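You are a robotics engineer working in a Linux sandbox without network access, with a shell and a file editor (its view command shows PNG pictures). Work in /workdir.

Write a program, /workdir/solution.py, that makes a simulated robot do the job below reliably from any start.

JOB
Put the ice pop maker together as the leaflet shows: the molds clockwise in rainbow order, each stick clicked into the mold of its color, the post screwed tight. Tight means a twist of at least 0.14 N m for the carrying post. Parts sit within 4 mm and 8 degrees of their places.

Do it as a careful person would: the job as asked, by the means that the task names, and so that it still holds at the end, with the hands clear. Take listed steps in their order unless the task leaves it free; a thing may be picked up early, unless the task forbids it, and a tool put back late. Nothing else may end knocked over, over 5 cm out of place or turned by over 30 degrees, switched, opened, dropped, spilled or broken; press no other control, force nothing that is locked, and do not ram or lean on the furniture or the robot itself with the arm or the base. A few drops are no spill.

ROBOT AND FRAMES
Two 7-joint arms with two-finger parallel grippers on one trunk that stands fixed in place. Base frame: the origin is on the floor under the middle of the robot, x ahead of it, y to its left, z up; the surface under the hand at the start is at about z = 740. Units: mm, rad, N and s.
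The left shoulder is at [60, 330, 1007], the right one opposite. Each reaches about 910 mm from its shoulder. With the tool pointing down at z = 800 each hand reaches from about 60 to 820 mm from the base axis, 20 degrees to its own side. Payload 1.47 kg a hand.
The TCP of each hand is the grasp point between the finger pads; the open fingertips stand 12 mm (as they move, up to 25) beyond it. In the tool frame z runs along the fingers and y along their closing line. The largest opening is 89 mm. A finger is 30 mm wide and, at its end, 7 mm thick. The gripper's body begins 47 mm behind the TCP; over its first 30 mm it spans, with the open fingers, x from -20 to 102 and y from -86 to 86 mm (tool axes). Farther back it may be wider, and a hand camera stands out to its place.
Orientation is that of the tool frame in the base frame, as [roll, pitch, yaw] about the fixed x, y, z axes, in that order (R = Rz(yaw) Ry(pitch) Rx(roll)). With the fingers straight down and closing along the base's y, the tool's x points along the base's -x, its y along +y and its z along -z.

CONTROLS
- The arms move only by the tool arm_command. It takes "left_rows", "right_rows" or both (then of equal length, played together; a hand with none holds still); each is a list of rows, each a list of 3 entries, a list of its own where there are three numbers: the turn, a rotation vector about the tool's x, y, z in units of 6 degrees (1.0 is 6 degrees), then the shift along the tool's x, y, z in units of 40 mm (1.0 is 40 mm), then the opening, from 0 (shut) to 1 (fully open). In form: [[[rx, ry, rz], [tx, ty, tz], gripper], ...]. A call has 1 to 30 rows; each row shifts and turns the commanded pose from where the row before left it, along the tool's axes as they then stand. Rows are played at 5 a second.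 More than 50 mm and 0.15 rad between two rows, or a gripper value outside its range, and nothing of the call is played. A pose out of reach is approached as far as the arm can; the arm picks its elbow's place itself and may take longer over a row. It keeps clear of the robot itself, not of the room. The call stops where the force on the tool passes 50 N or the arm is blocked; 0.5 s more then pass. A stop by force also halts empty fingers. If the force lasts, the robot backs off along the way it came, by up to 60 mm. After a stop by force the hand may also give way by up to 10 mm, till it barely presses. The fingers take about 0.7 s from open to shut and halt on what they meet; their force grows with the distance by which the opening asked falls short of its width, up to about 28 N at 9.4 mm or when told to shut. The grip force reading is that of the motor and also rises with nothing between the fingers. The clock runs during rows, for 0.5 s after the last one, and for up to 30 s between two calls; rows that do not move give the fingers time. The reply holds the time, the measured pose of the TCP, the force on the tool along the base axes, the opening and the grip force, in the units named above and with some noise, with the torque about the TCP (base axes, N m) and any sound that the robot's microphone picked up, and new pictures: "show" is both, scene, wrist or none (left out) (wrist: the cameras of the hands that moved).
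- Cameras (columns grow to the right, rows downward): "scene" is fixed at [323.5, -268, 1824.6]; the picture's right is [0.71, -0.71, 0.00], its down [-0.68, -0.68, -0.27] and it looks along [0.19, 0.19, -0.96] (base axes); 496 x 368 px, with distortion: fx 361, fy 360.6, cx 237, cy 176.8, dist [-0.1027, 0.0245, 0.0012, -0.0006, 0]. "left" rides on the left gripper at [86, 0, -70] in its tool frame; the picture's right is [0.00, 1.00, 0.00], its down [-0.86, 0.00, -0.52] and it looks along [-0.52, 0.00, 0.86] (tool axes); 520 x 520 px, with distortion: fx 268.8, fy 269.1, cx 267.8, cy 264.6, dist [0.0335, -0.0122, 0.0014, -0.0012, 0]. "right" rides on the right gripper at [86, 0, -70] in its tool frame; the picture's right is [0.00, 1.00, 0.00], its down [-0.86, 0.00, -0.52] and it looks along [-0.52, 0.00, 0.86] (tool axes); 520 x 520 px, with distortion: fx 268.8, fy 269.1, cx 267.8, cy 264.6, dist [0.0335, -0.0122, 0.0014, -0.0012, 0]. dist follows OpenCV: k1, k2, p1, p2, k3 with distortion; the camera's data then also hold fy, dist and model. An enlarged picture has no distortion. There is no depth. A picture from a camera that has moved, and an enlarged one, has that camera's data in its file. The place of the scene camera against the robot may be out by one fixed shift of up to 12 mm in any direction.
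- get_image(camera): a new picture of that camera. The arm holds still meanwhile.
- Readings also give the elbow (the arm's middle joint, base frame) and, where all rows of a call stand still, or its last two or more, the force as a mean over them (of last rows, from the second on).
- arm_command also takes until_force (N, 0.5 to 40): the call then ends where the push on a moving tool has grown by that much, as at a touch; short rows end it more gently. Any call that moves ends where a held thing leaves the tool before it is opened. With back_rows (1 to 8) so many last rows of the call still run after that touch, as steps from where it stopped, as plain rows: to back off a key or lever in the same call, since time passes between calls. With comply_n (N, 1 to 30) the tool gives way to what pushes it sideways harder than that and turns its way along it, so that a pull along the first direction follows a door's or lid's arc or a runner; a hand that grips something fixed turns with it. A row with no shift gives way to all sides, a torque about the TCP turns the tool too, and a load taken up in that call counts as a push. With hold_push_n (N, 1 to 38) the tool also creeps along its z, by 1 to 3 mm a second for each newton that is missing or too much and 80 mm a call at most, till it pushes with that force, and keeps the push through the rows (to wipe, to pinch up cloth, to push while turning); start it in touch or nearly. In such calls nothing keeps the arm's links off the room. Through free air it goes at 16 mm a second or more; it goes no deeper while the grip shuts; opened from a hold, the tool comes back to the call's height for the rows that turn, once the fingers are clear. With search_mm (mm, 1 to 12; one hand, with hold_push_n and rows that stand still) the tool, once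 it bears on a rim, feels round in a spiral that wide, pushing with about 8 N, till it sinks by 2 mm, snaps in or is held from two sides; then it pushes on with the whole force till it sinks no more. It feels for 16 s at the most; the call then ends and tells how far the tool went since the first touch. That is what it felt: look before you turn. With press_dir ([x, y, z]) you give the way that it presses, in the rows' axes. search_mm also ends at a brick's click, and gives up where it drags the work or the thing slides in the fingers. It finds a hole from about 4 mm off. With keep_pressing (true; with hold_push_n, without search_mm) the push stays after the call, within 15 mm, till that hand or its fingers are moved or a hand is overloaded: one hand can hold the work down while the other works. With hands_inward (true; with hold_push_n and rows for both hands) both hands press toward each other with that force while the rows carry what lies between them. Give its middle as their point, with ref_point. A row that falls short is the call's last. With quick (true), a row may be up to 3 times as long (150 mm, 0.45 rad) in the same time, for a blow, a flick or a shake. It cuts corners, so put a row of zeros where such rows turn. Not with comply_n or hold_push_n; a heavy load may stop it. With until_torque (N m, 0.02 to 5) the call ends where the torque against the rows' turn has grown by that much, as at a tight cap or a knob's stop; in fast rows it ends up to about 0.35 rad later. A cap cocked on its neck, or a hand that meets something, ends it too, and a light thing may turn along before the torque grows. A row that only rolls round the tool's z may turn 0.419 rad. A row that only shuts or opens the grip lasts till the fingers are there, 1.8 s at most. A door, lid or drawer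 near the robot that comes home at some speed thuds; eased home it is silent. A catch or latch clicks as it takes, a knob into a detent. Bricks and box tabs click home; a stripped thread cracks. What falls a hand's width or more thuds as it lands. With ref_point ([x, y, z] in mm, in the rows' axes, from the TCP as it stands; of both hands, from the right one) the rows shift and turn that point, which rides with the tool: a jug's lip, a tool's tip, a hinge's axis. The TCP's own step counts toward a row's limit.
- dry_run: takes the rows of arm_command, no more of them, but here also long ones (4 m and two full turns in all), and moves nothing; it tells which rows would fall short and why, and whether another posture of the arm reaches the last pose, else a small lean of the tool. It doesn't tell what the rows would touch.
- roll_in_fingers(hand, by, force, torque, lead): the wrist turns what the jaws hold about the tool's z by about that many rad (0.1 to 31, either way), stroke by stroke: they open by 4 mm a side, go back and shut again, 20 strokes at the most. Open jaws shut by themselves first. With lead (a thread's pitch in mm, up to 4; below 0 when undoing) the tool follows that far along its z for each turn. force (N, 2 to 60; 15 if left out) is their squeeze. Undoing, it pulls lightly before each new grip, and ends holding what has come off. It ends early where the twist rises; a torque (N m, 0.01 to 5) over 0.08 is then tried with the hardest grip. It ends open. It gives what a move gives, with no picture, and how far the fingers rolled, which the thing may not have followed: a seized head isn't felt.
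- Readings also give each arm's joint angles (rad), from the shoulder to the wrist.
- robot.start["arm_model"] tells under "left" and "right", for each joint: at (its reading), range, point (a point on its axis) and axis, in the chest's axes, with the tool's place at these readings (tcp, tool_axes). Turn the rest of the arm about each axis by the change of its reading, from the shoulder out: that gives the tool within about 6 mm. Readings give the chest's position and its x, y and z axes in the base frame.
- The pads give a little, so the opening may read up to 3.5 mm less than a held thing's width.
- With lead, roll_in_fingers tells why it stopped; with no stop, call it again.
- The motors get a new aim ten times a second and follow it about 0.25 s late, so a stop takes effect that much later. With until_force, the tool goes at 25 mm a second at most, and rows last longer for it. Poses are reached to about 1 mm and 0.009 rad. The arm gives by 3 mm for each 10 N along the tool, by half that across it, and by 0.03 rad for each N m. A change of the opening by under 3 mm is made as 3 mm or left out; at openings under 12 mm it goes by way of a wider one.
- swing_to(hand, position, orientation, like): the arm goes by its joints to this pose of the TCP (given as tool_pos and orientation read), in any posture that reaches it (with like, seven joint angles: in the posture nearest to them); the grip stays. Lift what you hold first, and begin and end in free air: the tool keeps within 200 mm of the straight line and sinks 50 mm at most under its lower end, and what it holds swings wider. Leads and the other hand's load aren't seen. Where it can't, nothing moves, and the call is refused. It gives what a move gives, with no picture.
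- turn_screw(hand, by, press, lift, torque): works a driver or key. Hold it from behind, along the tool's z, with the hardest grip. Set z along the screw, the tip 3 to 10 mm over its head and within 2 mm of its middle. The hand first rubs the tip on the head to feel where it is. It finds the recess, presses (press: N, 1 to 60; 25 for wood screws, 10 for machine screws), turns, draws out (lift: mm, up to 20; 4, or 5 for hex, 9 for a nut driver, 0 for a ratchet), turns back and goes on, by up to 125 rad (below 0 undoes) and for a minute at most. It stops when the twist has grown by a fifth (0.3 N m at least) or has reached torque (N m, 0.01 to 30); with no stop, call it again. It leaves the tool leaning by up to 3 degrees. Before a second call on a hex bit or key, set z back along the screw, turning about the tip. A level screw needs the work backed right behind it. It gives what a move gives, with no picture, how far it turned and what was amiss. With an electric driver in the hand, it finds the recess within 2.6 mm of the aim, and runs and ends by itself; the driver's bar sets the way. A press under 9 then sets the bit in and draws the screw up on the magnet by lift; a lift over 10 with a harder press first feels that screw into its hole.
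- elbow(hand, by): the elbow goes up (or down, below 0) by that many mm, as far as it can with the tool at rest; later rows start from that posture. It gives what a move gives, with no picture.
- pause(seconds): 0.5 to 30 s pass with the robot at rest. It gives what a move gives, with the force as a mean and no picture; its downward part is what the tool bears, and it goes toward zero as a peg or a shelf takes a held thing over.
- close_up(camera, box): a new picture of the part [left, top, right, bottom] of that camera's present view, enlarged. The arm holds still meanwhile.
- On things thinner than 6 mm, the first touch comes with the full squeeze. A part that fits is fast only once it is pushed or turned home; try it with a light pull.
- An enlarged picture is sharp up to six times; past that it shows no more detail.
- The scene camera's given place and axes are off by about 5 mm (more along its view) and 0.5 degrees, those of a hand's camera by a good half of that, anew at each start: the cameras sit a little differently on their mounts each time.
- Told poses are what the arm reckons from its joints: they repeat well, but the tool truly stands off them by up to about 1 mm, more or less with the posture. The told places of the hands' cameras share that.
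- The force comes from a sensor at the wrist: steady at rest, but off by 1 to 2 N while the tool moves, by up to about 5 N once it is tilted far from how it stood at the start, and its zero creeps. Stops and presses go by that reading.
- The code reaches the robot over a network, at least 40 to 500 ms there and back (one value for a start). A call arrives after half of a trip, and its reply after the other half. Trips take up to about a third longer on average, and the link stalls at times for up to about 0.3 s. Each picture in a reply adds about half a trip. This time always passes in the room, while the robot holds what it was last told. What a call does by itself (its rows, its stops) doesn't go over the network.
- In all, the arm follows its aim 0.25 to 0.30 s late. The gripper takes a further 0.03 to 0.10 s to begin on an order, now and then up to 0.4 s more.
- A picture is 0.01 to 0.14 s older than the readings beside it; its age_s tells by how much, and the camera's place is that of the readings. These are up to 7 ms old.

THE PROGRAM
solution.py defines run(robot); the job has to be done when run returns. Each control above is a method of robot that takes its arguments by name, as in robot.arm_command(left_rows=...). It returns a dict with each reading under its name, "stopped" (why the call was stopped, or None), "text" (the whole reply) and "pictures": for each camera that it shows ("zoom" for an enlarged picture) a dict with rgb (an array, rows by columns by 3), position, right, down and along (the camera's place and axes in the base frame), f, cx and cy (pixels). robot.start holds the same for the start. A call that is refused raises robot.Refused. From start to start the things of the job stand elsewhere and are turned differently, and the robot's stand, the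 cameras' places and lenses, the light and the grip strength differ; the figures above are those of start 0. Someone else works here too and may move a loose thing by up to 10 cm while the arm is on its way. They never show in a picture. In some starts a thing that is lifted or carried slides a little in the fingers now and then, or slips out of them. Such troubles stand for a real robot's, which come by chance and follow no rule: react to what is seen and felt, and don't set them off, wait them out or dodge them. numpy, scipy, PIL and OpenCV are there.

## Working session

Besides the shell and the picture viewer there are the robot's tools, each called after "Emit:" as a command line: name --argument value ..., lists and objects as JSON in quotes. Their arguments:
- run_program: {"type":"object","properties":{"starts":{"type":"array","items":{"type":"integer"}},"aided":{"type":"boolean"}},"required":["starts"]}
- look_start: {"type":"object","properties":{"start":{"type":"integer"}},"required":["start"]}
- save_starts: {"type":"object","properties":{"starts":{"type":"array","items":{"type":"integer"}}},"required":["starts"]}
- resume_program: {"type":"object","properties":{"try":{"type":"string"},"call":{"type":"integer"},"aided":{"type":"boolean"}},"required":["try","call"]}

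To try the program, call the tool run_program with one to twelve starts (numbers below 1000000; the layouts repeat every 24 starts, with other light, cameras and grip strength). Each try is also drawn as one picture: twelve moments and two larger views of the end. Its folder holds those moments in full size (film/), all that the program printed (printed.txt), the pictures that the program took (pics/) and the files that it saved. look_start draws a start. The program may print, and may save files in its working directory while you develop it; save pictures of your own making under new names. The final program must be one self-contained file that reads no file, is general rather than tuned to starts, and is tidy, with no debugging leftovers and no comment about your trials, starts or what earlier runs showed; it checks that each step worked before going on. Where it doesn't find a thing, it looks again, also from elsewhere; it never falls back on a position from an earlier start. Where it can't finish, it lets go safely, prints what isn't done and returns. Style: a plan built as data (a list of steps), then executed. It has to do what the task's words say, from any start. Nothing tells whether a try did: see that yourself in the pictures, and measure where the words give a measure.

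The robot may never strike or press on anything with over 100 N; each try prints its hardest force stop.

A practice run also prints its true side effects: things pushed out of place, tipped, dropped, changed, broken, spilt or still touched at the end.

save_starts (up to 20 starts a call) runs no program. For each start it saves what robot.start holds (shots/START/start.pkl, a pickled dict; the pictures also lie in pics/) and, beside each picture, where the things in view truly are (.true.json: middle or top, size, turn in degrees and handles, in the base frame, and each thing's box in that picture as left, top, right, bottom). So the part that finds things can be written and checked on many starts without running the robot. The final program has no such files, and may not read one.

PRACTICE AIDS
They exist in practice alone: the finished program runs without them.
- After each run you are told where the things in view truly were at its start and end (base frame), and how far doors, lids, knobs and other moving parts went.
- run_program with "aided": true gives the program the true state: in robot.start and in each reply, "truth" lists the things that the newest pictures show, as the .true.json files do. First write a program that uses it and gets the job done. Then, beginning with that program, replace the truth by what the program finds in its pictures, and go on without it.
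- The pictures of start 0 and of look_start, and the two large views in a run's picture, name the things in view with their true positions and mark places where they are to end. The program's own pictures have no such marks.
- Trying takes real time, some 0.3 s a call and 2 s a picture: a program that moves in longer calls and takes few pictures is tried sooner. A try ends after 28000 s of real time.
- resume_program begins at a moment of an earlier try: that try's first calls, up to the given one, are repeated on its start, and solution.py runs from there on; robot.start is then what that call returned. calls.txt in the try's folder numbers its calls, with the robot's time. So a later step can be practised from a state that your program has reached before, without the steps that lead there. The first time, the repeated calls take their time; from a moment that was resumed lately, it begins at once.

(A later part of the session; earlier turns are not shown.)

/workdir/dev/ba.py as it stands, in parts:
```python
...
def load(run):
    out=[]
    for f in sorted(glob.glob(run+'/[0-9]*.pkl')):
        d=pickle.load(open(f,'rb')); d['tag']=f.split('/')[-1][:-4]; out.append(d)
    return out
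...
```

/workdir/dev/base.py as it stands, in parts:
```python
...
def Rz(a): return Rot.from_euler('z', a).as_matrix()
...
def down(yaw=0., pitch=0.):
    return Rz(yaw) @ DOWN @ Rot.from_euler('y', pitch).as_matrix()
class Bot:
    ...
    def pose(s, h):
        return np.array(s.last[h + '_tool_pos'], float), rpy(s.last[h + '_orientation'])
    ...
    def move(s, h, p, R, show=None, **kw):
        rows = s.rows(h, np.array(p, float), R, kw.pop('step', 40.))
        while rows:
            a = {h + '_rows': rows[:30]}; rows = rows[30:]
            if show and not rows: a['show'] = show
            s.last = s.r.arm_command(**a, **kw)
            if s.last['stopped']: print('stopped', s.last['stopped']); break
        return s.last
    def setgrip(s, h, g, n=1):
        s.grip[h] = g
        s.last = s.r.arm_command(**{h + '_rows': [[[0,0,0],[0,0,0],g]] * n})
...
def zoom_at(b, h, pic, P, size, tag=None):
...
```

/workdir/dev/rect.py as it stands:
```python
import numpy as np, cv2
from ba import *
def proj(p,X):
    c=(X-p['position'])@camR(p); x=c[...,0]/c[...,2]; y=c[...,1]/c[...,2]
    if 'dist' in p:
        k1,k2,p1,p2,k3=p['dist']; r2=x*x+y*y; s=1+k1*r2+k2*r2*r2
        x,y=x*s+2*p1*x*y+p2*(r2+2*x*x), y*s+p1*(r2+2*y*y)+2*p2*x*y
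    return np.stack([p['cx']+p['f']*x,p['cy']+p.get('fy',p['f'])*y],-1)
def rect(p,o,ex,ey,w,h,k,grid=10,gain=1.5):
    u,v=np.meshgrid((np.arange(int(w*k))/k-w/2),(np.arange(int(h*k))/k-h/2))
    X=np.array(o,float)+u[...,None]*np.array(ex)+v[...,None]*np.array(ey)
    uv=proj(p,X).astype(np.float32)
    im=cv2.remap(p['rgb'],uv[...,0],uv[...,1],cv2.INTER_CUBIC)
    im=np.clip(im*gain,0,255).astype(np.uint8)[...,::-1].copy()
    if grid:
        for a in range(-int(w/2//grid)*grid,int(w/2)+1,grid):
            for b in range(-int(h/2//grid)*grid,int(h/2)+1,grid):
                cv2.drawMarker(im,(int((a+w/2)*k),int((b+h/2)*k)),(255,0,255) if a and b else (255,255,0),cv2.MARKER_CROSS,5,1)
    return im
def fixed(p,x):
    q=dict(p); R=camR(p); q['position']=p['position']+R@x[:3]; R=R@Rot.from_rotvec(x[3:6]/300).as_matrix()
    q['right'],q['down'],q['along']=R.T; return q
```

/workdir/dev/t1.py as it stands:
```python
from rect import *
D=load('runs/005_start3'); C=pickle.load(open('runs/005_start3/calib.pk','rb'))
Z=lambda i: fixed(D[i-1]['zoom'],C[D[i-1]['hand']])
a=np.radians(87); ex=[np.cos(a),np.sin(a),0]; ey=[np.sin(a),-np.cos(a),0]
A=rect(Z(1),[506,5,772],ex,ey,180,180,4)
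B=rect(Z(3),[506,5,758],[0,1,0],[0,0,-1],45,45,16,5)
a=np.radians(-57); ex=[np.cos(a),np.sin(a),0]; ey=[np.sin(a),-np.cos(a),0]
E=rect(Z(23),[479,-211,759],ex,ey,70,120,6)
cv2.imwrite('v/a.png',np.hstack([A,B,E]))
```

View /workdir/v/a.png

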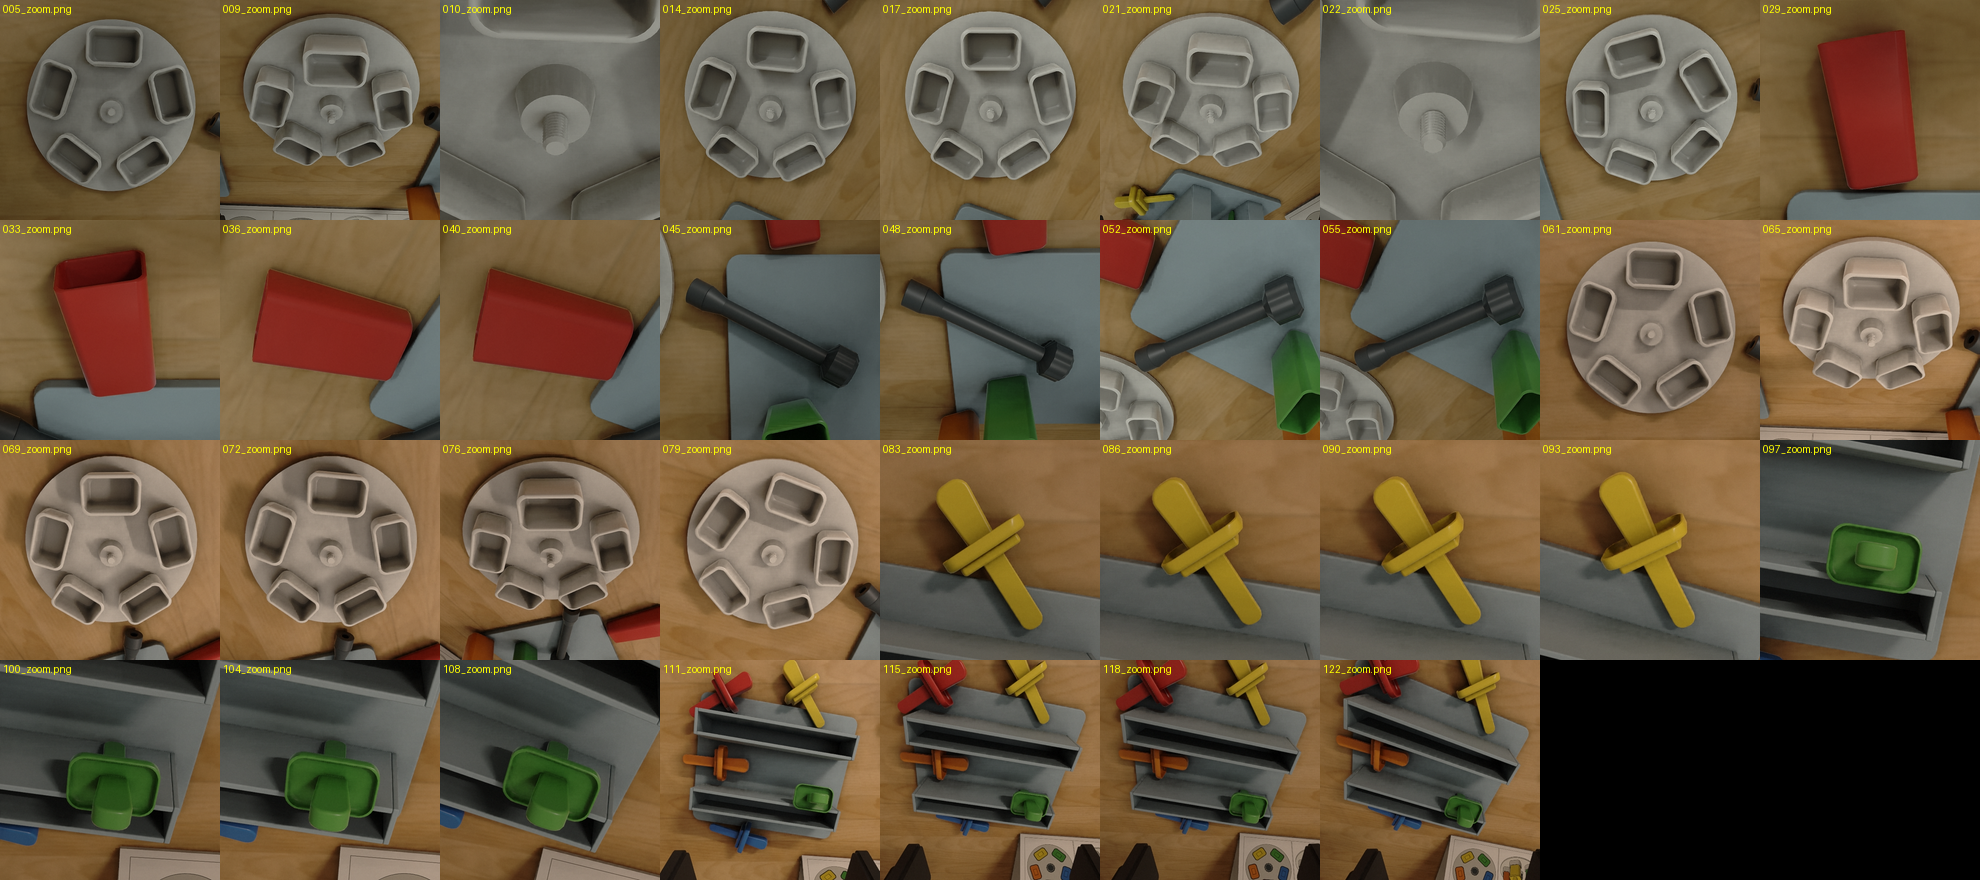

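```bash
cd /workdir; python3 dev/t1.py && echo ok
```

```text
ok
```

View /workdir/v/a.png

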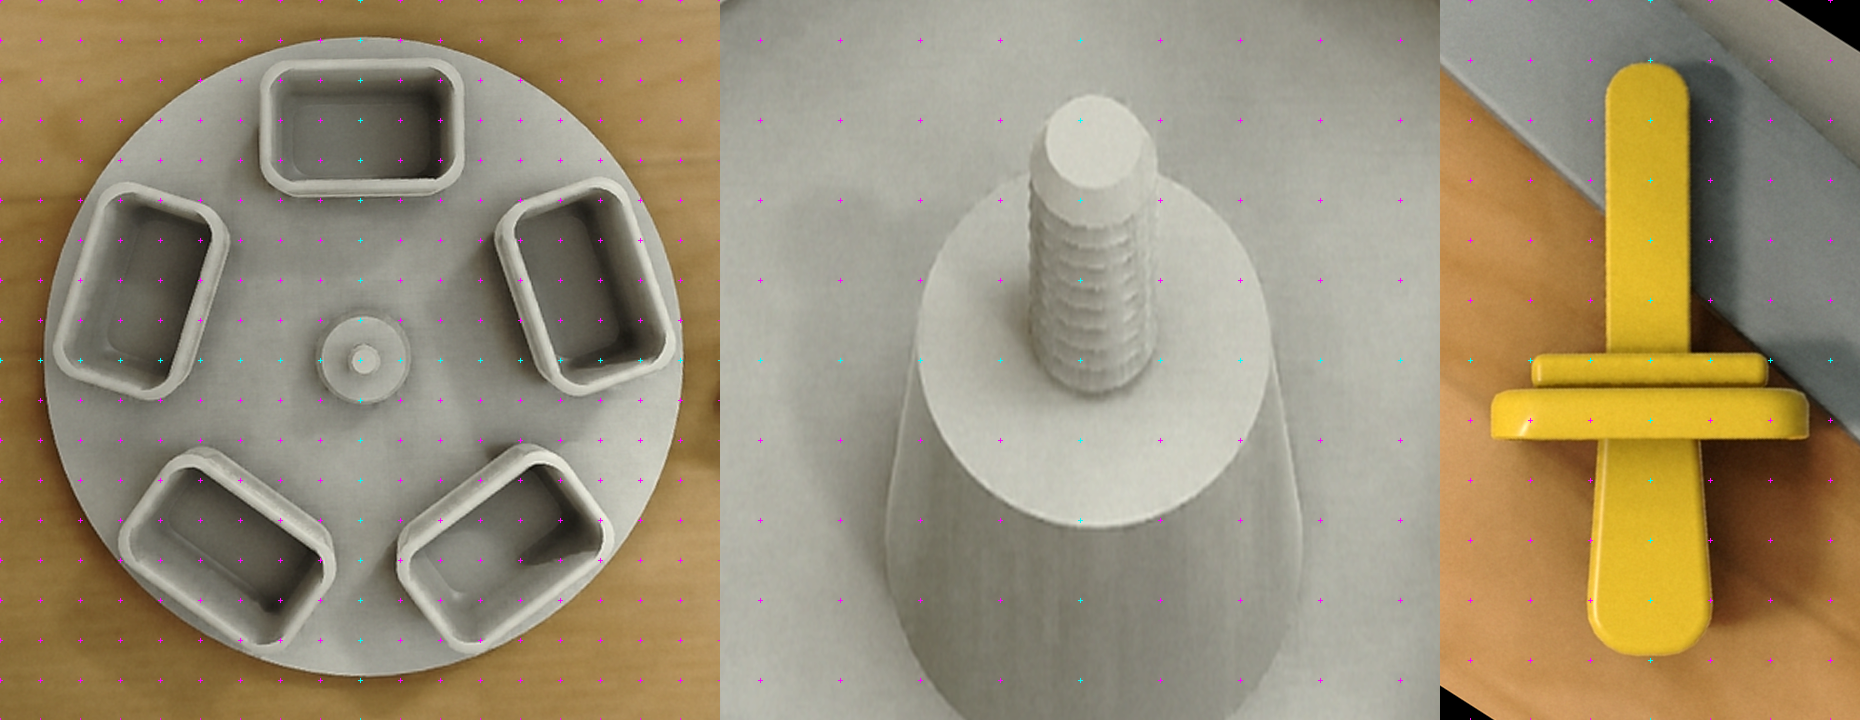

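```bash
cd /workdir; cat > dev/kin.py <<'EOF'
def turns(axis, angles):
    """Rotation matrices about one axis for an array of angles."""
    k = np.array([[0, -axis[2], axis[1]], [axis[2], 0, -axis[0]], [-axis[1], axis[0], 0]])
    a = np.asarray(angles)[..., None, None]
    return np.eye(3) + np.sin(a) * k + (1 - np.cos(a)) * (k @ k)


class Chain:
    """Kinematics of one arm, from the model that the robot tells."""

    def __init__(self, start, hand):
        m = start['arm_model'][hand]
        axes, origin = np.array(start['chest axes'], float).T, np.array(start['chest position'], float)
        self.zero = np.array(m['at'], float)
        self.low, self.high = np.array(m['range'], float).T
        self.points = np.array(m['point']) @ axes.T + origin
        self.axes = np.array(m['axis']) @ axes.T
        self.axes /= np.linalg.norm(self.axes, axis=1)[:, None]
        self.tcp = axes @ np.array(m['tcp']) + origin
        self.tool = Rot.from_matrix(axes @ np.array(m['tool_axes']).T).as_matrix()
        self.shoulder = self.points[1]

    def forward(self, q):
        """For postures (n, 7): TCP, tool axes, points on the joints' axes, and these axes."""
        q = np.atleast_2d(q)
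        R, t = np.tile(np.eye(3), (len(q), 1, 1)), np.zeros((len(q), 3))
        points, axes = [], []
        for i in range(7):
            points.append(R @ self.points[i] + t)
            axes.append(R @ self.axes[i])
            R = R @ turns(self.axes[i], q[:, i] - self.zero[i])
            t = points[-1] - R @ self.points[i]
        return R @ self.tcp + t, R @ self.tool, np.stack(points, 1), np.stack(axes, 1)

    def inverse(self, p, R, swivel=0.0):
        """Elbow-up postures for poses (n), and whether each is reached with some room to spare."""
        p, R = np.atleast_2d(p), np.reshape(R, (-1, 3, 3))
        wrist = p - 240 * R[:, :, 2] - self.shoulder
        q = np.tile([0, 0.2, 0, 1.5, 0, 1.2, 0], (len(p), 1))
        q[:, 2] = swivel
        q[:, 0] = np.arctan2(wrist[:, 1], wrist[:, 0]) * np.sign(self.axes[0, 2]) - 0.7 * q[:, 2]
        free = [0, 1, 3, 4, 5]
        for _ in range(16):
            tcp, tool, points, axes = self.forward(q)
            miss = np.hstack([p - tcp, 250 * (R[:, :, 2] - tool[:, :, 2])])
            J = np.concatenate([np.cross(axes, tcp[:, None] - points),
                                250 * np.cross(axes, tool[:, None, :, 2])], 2)[:, free]
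            step = np.linalg.solve(J @ J.transpose(0, 2, 1) + 200 * np.eye(5), J @ miss[..., None])[..., 0]
            q[:, free] += step / np.maximum(1, np.abs(step).max(1, keepdims=True) / 0.4)
            q[:, 3] = np.minimum(q[:, 3], 2.9)
        tcp, tool, _, axes = self.forward(q)
        q[:, 6] = np.arctan2((np.cross(tool[:, :, 0], R[:, :, 0]) * axes[:, 6]).sum(1),
                             (tool[:, :, 0] * R[:, :, 0]).sum(1))
        ok = (np.linalg.norm(p - tcp, axis=1) < 1.5) & (np.linalg.norm(R[:, :, 2] - tool[:, :, 2], axis=1) < 0.01)
        ok &= ((q > self.low + 0.12) & (q < self.high - 0.12)).all(1) & (q[:, 3] < 2.72)
        return q, ok
EOF
cat > dev/t1.py <<'EOF'
import pickle,time
exec(open('dev/base.py').read()); exec(open('dev/kin.py').read())
d=pickle.load(open('shots/0/start.pkl','rb'))
np.set_printoptions(precision=2,suppress=True,linewidth=150)
for h,s in (('left',1),('right',-1)):
    c=Chain(d,h)
    t,R,P,A=c.forward(np.zeros(7)); print(h,t,R[0],P[0],A[0],sep='\n')
    for x in (400,600,700,740,760,780):
        q,ok=c.inverse([x,s*330,800],down(0)); print(x,q,ok, c.forward(q)[2][0,3])
    for yaw in (-1,0,1,2,3):
        q,ok=c.inverse([500,0,900],down(yaw)); print(yaw,q,ok)
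t=time.time(); c.inverse(np.random.rand(500,3)*300+[400,-400,800],np.tile(down(0),(500,1,1))); print(time.time()-t)
EOF
python3 dev/t1.py
```

```text
left
[[ -41.37  329.95 1889.27]]
[[-1.  0. -0.]
 [-0. -1. -0.]
 [-0. -0.  1.]]
[[  59.77  329.92 1007.  ]
 [  59.77  329.92 1007.  ]
 [  59.76  329.89 1299.98]
 [ 112.21  329.97 1299.97]
 [  34.58  329.96 1642.5 ]
 [  34.58  329.96 1642.5 ]
 [ -41.38  329.93 1739.47]]
[[ 0.  0. -1.]
 [-0.  1.  0.]
 [ 0.  0. -1.]
 [-0.  1.  0.]
 [ 0. -0. -1.]
 [-0.  1. -0.]
 [ 0.  0. -1.]]
400 [[ 0.   -0.09  0.    2.71  0.    0.53 -3.14]] [False] [  84.49  329.94 1303.6 ]
600 [[0.   0.45 0.   1.95 0.   0.74 3.14]] [False] [ 235.6   329.93 1247.14]
700 [[0.   0.76 0.   1.43 0.   0.95 3.14]] [False] [ 300.14  329.93 1182.52]
740 [[0.   0.93 0.   1.14 0.   1.08 3.14]] [False] [ 325.65  329.93 1140.75]
760 [[0.   1.04 0.   0.94 0.   1.16 3.14]] [False] [ 338.72  329.94 1110.76]
780 [[0.   1.22 0.   0.6  0.   1.32 3.14]] [False] [ 353.02  329.94 1057.85]
-1 [[0.64 0.33 0.   1.81 0.   1.   2.78]] [ True]
0 [[ 0.64  0.33  0.    1.81  0.    1.   -2.5 ]] [ True]
1 [[ 0.64  0.33  0.    1.81  0.    1.   -1.5 ]] [ True]
2 [[ 0.64  0.33  0.    1.81  0.    1.   -0.5 ]] [ True]
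3 [[0.64 0.33 0.   1.81 0.   1.   0.5 ]] [ True]
right
[[ -40.9  -330.1  1889.23]]
[[-1.  0.  0.]
 [-0. -1. -0.]
 [ 0. -0.  1.]]
[[  60.03 -330.08 1007.  ]
 [  60.03 -330.08 1007.  ]
 [  60.06 -330.03 1299.94]
 [ 112.61 -330.11 1300.01]
 [  35.13 -330.07 1642.48]
 [  35.13 -330.07 1642.48]
 [ -40.89 -330.09 1739.53]]
[[ 0.  0.  1.]
 [-0.  1.  0.]
 [ 0. -0.  1.]
 [-0.  1. -0.]
 [ 0.  0.  1.]
 [-0.  1.  0.]
 [ 0. -0.  1.]]
400 [[-0.   -0.09  0.    2.71  0.    0.53 -3.14]] [False] [  84.61 -330.12 1303.67]
600 [[-0.    0.45  0.    1.95  0.    0.74 -3.14]] [False] [ 235.73 -330.1  1247.31]
700 [[-0.    0.76  0.    1.43  0.    0.95 -3.14]] [False] [ 300.25 -330.09 1182.82]
740 [[-0.    0.93  0.    1.14  0.    1.08 -3.14]] [False] [ 325.75 -330.09 1141.2 ]
760 [[-0.    1.03  0.    0.94  0.    1.16 -3.14]] [False] [ 338.81 -330.09 1111.39]
780 [[-0.    1.22  0.    0.61  0.    1.31 -3.14]] [False] [ 353.04 -330.1  1059.54]
-1 [[ 0.64  0.33  0.    1.82  0.    1.   -1.5 ]] [ True]
0 [[ 0.64  0.33  0.    1.82  0.    1.   -2.5 ]] [ True]
1 [[0.64 0.33 0.   1.82 0.   1.   2.79]] [ True]
2 [[0.64 0.33 0.   1.82 0.   1.   1.79]] [ True]
3 [[0.64 0.33 0.   1.82 0.   1.   0.79]] [ True]
0.017723560333251953
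```

```bash
cd /workdir; cat >> dev/base.py <<'EOF'
def swing(b, h, p, R, quiet=False):
    if not hasattr(b, 'ch'): b.ch = {k: Chain(b.r.start, k) for k in ('left', 'right')}
    for sw in (0, -0.3, 0.3, -0.6, 0.6):
        q, ok = b.ch[h].inverse(np.array(p, float), R, sw)
        if ok[0]: break
    else:
        print('no ik', h, np.round(p), q.round(2)); return None
    t0 = b.last['time']; q0 = np.array(b.last[h + '_joint angles'])
    try:
        r = b.r.swing_to(hand=h, position=[float(x) for x in p], orientation=Rot.from_matrix(R).as_euler('xyz').tolist(), like=q[0].tolist())
    except b.r.Refused as e:
        print('refused', h, np.round(p), e); return None
    b.last = r
    p1, R1 = b.pose(h)
    print('swing', h, 'dt %.1f' % (r['time'] - t0), 'dq %.1f' % abs(q[0] - q0).max(), 'err', np.round(p1 - p, 1), '%.3f' % Rot.from_matrix(R.T @ R1).magnitude(), 'qerr', np.round(np.array(r[h + '_joint angles']) - q[0], 2).tolist(), r['stopped'])
    return r
def slook(b, h, P, dist, yaw, pitch, roll=0):
    R = down(yaw, pitch) @ Rot.from_euler('x', roll).as_matrix()
    cam = np.array([86, 0, -70.]); al = np.array([-0.52, 0, 0.855]); dn = np.array([-0.855, 0, -0.52])
    d = al - 0.2 * dn; d /= np.linalg.norm(d)
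    p = np.array(P) - R @ (cam + d * dist)
    if swing(b, h, p, R) is None: return None
    return b.r.get_image(camera=h)['pictures'][h]
EOF
cat dev/base.py dev/kin.py > solution.py; cat >> solution.py <<'EOF'
def run(robot):
    b = Bot(robot)
    T = {t['name']: t for t in robot.start['truth']}
    c = np.array(T['ice pop stand']['centre'])
    swing(b, 'right', [430, -280, 1030], down(-0.5))
    for h, s in (('left', 1), ('right', -1)):
        for yaw, pitch, d in [(0,0.2,290),(0,-0.4,270),(s*1.5,0,290),(s*3,0,290),(s*1.5,-0.5,270), (s*4.5,0,290)]:
            pic = slook(b, h, c, d, yaw, pitch)
            if pic: zoom_at(b, h, pic, c, 220, 'stand')
        for n in (['yellow mold'] if s > 0 else ['red stick', 'stick board']):
            cc = T[n]['centre']
            for yaw, pitch in ((0.3*s,0.3), (0.3*s,-0.4), (s*1.5,-0.3), (s*3,0), (s*4.5,-0.4)):
                if s < 0 and yaw == s*4.5: pitch = 0
                if s < 0 and yaw == s*3: continue
                pic = slook(b, h, cc, 300, yaw, pitch)
                if pic: zoom_at(b, h, pic, cc, 130 if 'board' not in n else 330, n.replace(' ', '_'))
        swing(b, h, [430, s*300, 1030], down(0.5*s))
    # gripper views
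    G = np.array([430, -80, 960.])
    for yaw in (-np.pi/2, -np.pi):
        R = Rot.from_euler('x', 0.2).as_matrix() @ down(yaw)
        swing(b, 'right', G, R)
        pic = slook(b, 'left', G + [0, 0, 50], 330, -np.pi/2 + 2*np.pi, -0.95)
        for g in ((1, 0.7, 0.5, 0.35, 0.2, 0) if yaw == -np.pi/2 else (0.5,)):
            b.setgrip('right', g, 4)
            print(g, b.last['right_finger_gap'], b.last['right_finger_force'])
            zoom_at(b, 'left', pic, G + [0, 0, 40], 200, 'grip')
            if g == 0.5: zoom_at(b, 'left', pic, G + [0, 0, 110], 400, 'gripwide')
    swing(b, 'right', [430, -280, 1030], down(-0.5))
    # slide the stand
    a = np.radians(T['ice pop stand']['yaw'] + 90)
    u = np.array([np.cos(a), np.sin(a), 0])
    P = c + 60 * u; P[2] = 775
    R = down(a + np.pi)
    swing(b, 'left', P + [0, 0, 100], R)
    b.setgrip('left', 0.72)
    b.move('left', P, R)
    b.setgrip('left', 0.4, 1)
    print(robot.pause(seconds=1)['text'])
    b.move('left', P + [0, 0, 6], R)
    r = robot.pause(seconds=1); print(r['left_force'], r['left_wrist_torque'])
    b.move('left', P + [-70, 0, 4], Rz(0.6) @ R, step=15)
    b.move('left', P + [-70, 0, 0], Rz(0.6) @ R, step=15)
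    b.setgrip('left', 0.75)
    b.move('left', P + [-70, 0, 150], Rz(0.6) @ R, show='both')
    r = robot.pause(seconds=1); print(r['left_force'], r['left_wrist_torque'])
EOF
```

```text
(no output)
```

Emit:
run_program --starts '[16]' --aided true

```text
start 16: the program ran to its end; ended at 129 s after 110 calls; force stops 0; side effects: none; picture: runs/006_start16/film.png
truly, at the start (base frame, mm): ice pop stand middle [519.0, 91.0, 757.0], turned 83.0 degrees; red mold middle [657.0, 415.0, 789.0], turned -16.0 degrees; orange mold middle [588.0, 462.0, 789.0], turned -24.0 degrees; yellow mold middle [501.0, 358.0, 789.0], turned -170.0 degrees; green mold middle [686.0, 264.0, 789.0], turned -102.0 degrees; blue mold middle [647.0, 350.0, 789.0], turned 137.0 degrees; red stick middle [440.0, -105.0, 757.0], turned 166.0 degrees; orange stick middle [688.0, -112.0, 765.0], turned -32.0 degrees; yellow stick middle [461.0, -207.0, 757.0], turned 98.0 degrees; green stick middle [586.0, -242.0, 765.0], turned -153.0 degrees; blue stick middle [582.0, -142.0, 765.0], turned 14.0 degrees; carrying post middle [701.0, 466.0, 754.0], turned -76.0 degrees; mold board middle [588.0, 357.0, 750.0], turned -90.0 degrees; stick board middle [588.0, -153.0, 774.0], turned -90.0 degrees
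truly, at the end (base frame, mm): ice pop stand middle [444.0, 127.0, 757.0], turned 117.0 degrees; red mold middle [657.0, 415.0, 789.0], turned -16.0 degrees; orange mold middle [588.0, 462.0, 789.0], turned -24.0 degrees; yellow mold middle [501.0, 358.0, 789.0], turned -170.0 degrees; green mold middle [686.0, 264.0, 789.0], turned -102.0 degrees; blue mold middle [647.0, 350.0, 789.0], turned 137.0 degrees; red stick middle [440.0, -105.0, 757.0], turned 166.0 degrees; orange stick middle [688.0, -112.0, 765.0], turned -32.0 degrees; yellow stick middle [461.0, -207.0, 757.0], turned 98.0 degrees; green stick middle [586.0, -242.0, 765.0], turned -153.0 degrees; blue stick middle [582.0, -142.0, 765.0], turned 14.0 degrees; carrying post middle [701.0, 466.0, 754.0], turned -76.0 degrees; stick board middle [588.0, -153.0, 774.0], turned -90.0 degrees; mold board middle [588.0, 357.0, 750.0], turned -90.0 degrees
q 4.6 err [-0.5 -0.1 -0.3] 0.007 qerr [-0.03, -0.0, 0.03, 0.0, -0.01, -0.0, 0.01] None
swing right dt 2.0 dq 0.9 err [-0.3 -0.2 -0. ] 0.001 qerr [-0.01, 0.0, 0.01, 0.0, 0.0, -0.0, -0.0] None
swing right dt 1.9 dq 0.9 err [ 0.2  0.2 -0.5] 0.004 qerr [-0.02, 0.0, 0.02, -0.0, -0.0, 0.01, 0.0] None
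swing right dt 3.9 dq 2.6 err [0.1 0.2 0.2] 0.003 qerr [0.12, 0.0, -0.11, -0.0, -0.02, 0.0, 0.01] None
swing right dt 5.9 dq 4.5 err [0.  0.  0.2] 0.003 qerr [-0.02, 0.0, 0.04, -0.0, -0.02, -0.0, 0.01] None
swing right dt 2.5 dq 1.4 err [-0.4 -0.  -0.1] 0.004 qerr [-0.04, 0.0, 0.04, -0.0, 0.0, 0.0, -0.0] None
swing right dt 2.1 dq 1.0 err [-0.3  0.7 -0.1] 0.004 qerr [-0.0, 0.0, 0.01, -0.0, -0.01, 0.0, 0.0] None
swing right dt 3.9 dq 2.7 err [ 0.2 -0.3  0.1] 0.004 qerr [0.02, 0.0, -0.03, -0.0, 0.01, 0.0, -0.01] None
swing right dt 5.8 dq 4.2 err [ 0.  -0.5  0. ] 0.005 qerr [-0.0, -0.0, 0.0, 0.0, -0.0, -0.0, 0.0] None
swing right dt 2.3 dq 1.4 err [ 0.3  0.8 -0.7] 0.002 qerr [-0.04, 0.0, 0.04, -0.0, 0.01, 0.0, -0.0] None
swing left dt 5.3 dq 3.9 err [0.6 0.6 0.1] 0.004 qerr [-0.04, 0.0, 0.03, -0.0, 0.01, 0.01, -0.01] None
1 88.8 0.0
0.7 61.9 0.0
0.5 44.0 0.0
0.35 30.8 0.2
0.2 17.9 0.0
0 0.0 22.8
swing right dt 2.6 dq 1.6 err [ 0.4  0.4 -0.3] 0.003 qerr [-0.04, 0.0, 0.04, -0.0, 0.01, 0.0, -0.01] None
swing left dt 0.8 dq 0.0 err [0.4 0.5 0.2] 0.005 qerr [-0.04, 0.0, 0.03, -0.0, 0.01, 0.01, -0.01] None
0.5 44.8 0.1
swing right dt 4.2 dq 2.9 err [ 0.4 -0.6  0.3] 0.003 qerr [0.04, 0.0, -0.03, -0.0, -0.01, 0.0, 0.01] None
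swing left dt 5.4 dq 4.1 err [0.4 0.5 0. ] 0.004 qerr [-0.17, -0.0, 0.17, 0.0, -0.02, -0.0, 0.01] None
time: 119.5
left_tool_pos: [458.7, 99.2, 775.5]
left_orientation: [3.136, -0.002, 3.016]
left_force: [0.0, -0.4, 0.9]
left_mean force: [-0.55, 0.16, 1.3]
left_wrist_torque: [0.18, 0.07, -0.02]
left_finger_gap: 50.4
left_finger_force: 28.1
left_joint angles: [0.363, 0.307, 0.159, 2.276, -0.096, 0.569, -2.67]
left_elbow: [185.9, 272.9, 1271.2]
right_tool_pos: [430.4, -280.5, 1030.1]
right_orientation: [-3.138, -0.002, 2.641]
right_force: [-0.2, -0.1, 0.1]
right_mean force: [-0.01, 0.08, 0.15]
right_wrist_torque: [0.02, -0.02, 0.0]
right_finger_gap: 44.8
right_finger_force: 0.0
right_joint angles: [0.171, -0.353, -0.031, 2.211, -0.014, 1.286, -2.496]
right_elbow: [9.0, -341.0, 1300.0]
chest position: [-0.1, 0.0, 1006.9]
chest axes: [[1.0, 0.0, 0.0], [0.0, 1.0, 0.0], [0.0, 0.0, 1.0]]
[-0.2, -0.3, -2.2] [0.06, 0.1, 0.02]
[-0.2, -0.3, 0.1] [0.06, -0.03, 0.01]
```

```bash
cd /workdir; ls runs; cut -c1-170 runs/006_start16/printed.txt | grep -v -E "^(right_|chest|left_j|left_el)"; ls runs/006_start16 | tr '\n' ' '
```

```text
003_start0
004_start0
005_start3
006_start16
swing right dt 1.6 dq 0.6 err [-0.3 -0.6  0.1] 0.004 qerr [0.02, -0.0, -0.02, 0.0, -0.01, -0.0, 0.0] None
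swing left dt 1.6 dq 0.7 err [ 0.7 -0.2 -0.2] 0.004 qerr [-0.02, 0.0, 0.03, 0.0, -0.01, -0.0, 0.0] None
swing left dt 2.0 dq 1.0 err [-0.1 -0.1 -0.3] 0.006 qerr [-0.07, 0.0, 0.07, -0.0, 0.02, 0.0, -0.01] None
swing left dt 2.1 dq 1.0 err [ 0.5  0.3 -0. ] 0.002 qerr [-0.04, 0.0, 0.04, -0.0, -0.01, 0.0, 0.0] None
swing left dt 2.6 dq 1.5 err [-0.   0.3  0.2] 0.004 qerr [-0.01, 0.0, 0.0, -0.0, -0.0, 0.0, -0.0] None
swing left dt 2.2 dq 1.1 err [-0.2  0.  -0.3] 0.004 qerr [-0.01, 0.0, 0.01, 0.0, -0.01, 0.0, 0.0] None
swing left dt 3.8 dq 2.6 err [-0.3  0.6 -0. ] 0.006 qerr [0.01, -0.01, -0.01, 0.01, 0.0, -0.01, -0.0] None
swing left dt 6.2 dq 4.7 err [ 0.7  0.4 -0.3] 0.003 qerr [0.04, -0.0, -0.05, 0.0, 0.01, -0.0, -0.01] None
swing left dt 2.5 dq 1.2 err [-0.3 -0.7 -0.1] 0.003 qerr [-0.02, 0.01, 0.02, 0.0, 0.02, -0.01, -0.01] None
swing left dt 2.0 dq 0.9 err [ 0.9 -0.6 -0. ] 0.003 qerr [0.02, 0.0, -0.02, -0.0, -0.0, 0.0, 0.01] None
swing left dt 2.1 dq 1.1 err [ 0.1  0.3 -0.3] 0.005 qerr [0.16, -0.0, -0.15, -0.0, -0.01, 0.0, 0.01] None
swing left dt 2.1 dq 1.0 err [-0.  -0.1 -0.1] 0.006 qerr [0.02, 0.0, -0.03, 0.0, 0.01, 0.0, -0.0] None
swing left dt 4.7 dq 3.4 err [-0.3 -0.3 -0.2] 0.003 qerr [-0.0, 0.0, 0.0, 0.0, 0.0, 0.0, 0.0] None
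swing right dt 2.5 dq 1.5 err [-0.1  0.3 -0.1] 0.002 qerr [-0.01, 0.01, 0.03, -0.01, -0.02, 0.0, 0.01] None
swing right dt 2.3 dq 1.3 err [-0.2  0.  -0.1] 0.003 qerr [-0.02, 0.0, 0.03, -0.0, -0.01, 0.0, 0.01] None
swing right dt 2.1 dq 1.0 err [ 0.7 -0.3  0.1] 0.004 qerr [-0.01, -0.0, 0.02, 0.0, -0.01, -0.0, 0.0] None
swing right dt 2.6 dq 1.5 err [ 0.5  0.3 -0.6] 0.001 qerr [-0.0, 0.0, 0.0, -0.0, -0.0, -0.0, 0.0] None
no ik right [512. 184. 915.] [[ 0.94  1.33  0.6   0.14 -0.9   2.08 -0.72]]
swing right dt 2.6 dq 1.5 err [-0.8 -0.3  0.3] 0.004 qerr [0.02, -0.01, -0.03, 0.01, 0.01, -0.01, -0.01] None
swing right dt 6.1 dq 4.6 err [-0.5 -0.1 -0.3] 0.007 qerr [-0.03, -0.0, 0.03, 0.0, -0.01, -0.0, 0.01] None
swing right dt 2.0 dq 0.9 err [-0.3 -0.2 -0. ] 0.001 qerr [-0.01, 0.0, 0.01, 0.0, 0.0, -0.0, -0.0] None
swing right dt 1.9 dq 0.9 err [ 0.2  0.2 -0.5] 0.004 qerr [-0.02, 0.0, 0.02, -0.0, -0.0, 0.01, 0.0] None
swing right dt 3.9 dq 2.6 err [0.1 0.2 0.2] 0.003 qerr [0.12, 0.0, -0.11, -0.0, -0.02, 0.0, 0.01] None
swing right dt 5.9 dq 4.5 err [0.  0.  0.2] 0.003 qerr [-0.02, 0.0, 0.04, -0.0, -0.02, -0.0, 0.01] None
swing right dt 2.5 dq 1.4 err [-0.4 -0.  -0.1] 0.004 qerr [-0.04, 0.0, 0.04, -0.0, 0.0, 0.0, -0.0] None
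swing right dt 2.1 dq 1.0 err [-0.3  0.7 -0.1] 0.004 qerr [-0.0, 0.0, 0.01, -0.0, -0.01, 0.0, 0.0] None
swing right dt 3.9 dq 2.7 err [ 0.2 -0.3  0.1] 0.004 qerr [0.02, 0.0, -0.03, -0.0, 0.01, 0.0, -0.01] None
swing right dt 5.8 dq 4.2 err [ 0.  -0.5  0. ] 0.005 qerr [-0.0, -0.0, 0.0, 0.0, -0.0, -0.0, 0.0] None
swing right dt 2.3 dq 1.4 err [ 0.3  0.8 -0.7] 0.002 qerr [-0.04, 0.0, 0.04, -0.0, 0.01, 0.0, -0.0] None
swing left dt 5.3 dq 3.9 err [0.6 0.6 0.1] 0.004 qerr [-0.04, 0.0, 0.03, -0.0, 0.01, 0.01, -0.01] None
1 88.8 0.0
0.7 61.9 0.0
0.5 44.0 0.0
0.35 30.8 0.2
0.2 17.9 0.0
0 0.0 22.8
swing right dt 2.6 dq 1.6 err [ 0.4  0.4 -0.3] 0.003 qerr [-0.04, 0.0, 0.04, -0.0, 0.01, 0.0, -0.01] None
swing left dt 0.8 dq 0.0 err [0.4 0.5 0.2] 0.005 qerr [-0.04, 0.0, 0.03, -0.0, 0.01, 0.01, -0.01] None
0.5 44.8 0.1
swing right dt 4.2 dq 2.9 err [ 0.4 -0.6  0.3] 0.003 qerr [0.04, 0.0, -0.03, -0.0, -0.01, 0.0, 0.01] None
swing left dt 5.4 dq 4.1 err [0.4 0.5 0. ] 0.004 qerr [-0.17, -0.0, 0.17, 0.0, -0.02, -0.0, 0.01] None
time: 119.5
left_tool_pos: [458.7, 99.2, 775.5]
left_orientation: [3.136, -0.002, 3.016]
left_force: [0.0, -0.4, 0.9]
left_mean force: [-0.55, 0.16, 1.3]
left_wrist_torque: [0.18, 0.07, -0.02]
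left_finger_gap: 50.4
left_finger_force: 28.1
[-0.2, -0.3, -2.2] [0.06, 0.1, 0.02]
[-0.2, -0.3, 0.1] [0.06, -0.03, 0.01]
001_stand.pkl 002_stand.pkl 003_stand.pkl 004_stand.pkl 005_stand.pkl 006_stand.pkl 007_yellow_mold.pkl 008_yellow_mold.pkl 009_yellow_mold.pkl 010_yellow_mold.pkl 011_yellow_mold.pkl 012_stand.pkl 013_stand.pkl 014_stand.pkl 015_stand.pkl 016_stand.pkl 017_red_stick.pkl 018_red_stick.pkl 019_red_stick.pkl 020_red_stick.pkl 021_stick_board.pkl 022_stick_board.pkl 023_stick_board.pkl 024_stick_board.pkl 025_grip.pkl 026_grip.pkl 027_grip.pkl 028_gripwide.pkl 029_grip.pkl 030_grip.pkl 031_grip.pkl 032_grip.pkl 033_gripwide.pkl calls.txt film film.png pics printed.txt solution.py 
```

```bash
cd /workdir
cat > dev/t1.py <<'EOF'
from rect import *
D=load('runs/006_start16')
ims=[]
for i in (25,27,30,31,32):
    d=D[i-1]; p=np.array(d['rep']['right_tool_pos']); R=Rot.from_euler('xyz',d['rep']['right_orientation']).as_matrix()
    ex=R[:,1] if i<32 else R[:,0]
    ims.append(rect(d['zoom'],p-30*R[:,2],ex,R[:,2],160,120,4,gain=3.5))
    print(R.T@(d['zoom']['position']-p))
d=D[32]; ims.append(rect(d['zoom'],p-120*R[:,2],R[:,0],R[:,2],400,300,1.6,20,gain=1.5))
cv2.imwrite('v/a.png',np.vstack([np.hstack(ims[:3]),np.hstack(ims[3:])]))
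EOF
python3 dev/t1.py
```

```text
[ 3.38509360e+02  1.07488522e-01 -7.22894991e+01]
[ 3.38509360e+02  1.07488522e-01 -7.22894991e+01]
[ 3.38509360e+02  1.07488522e-01 -7.22894991e+01]
[ 3.38509360e+02  1.07488522e-01 -7.22894991e+01]
[   0.67619685 -338.53114938  -71.9928028 ]
```

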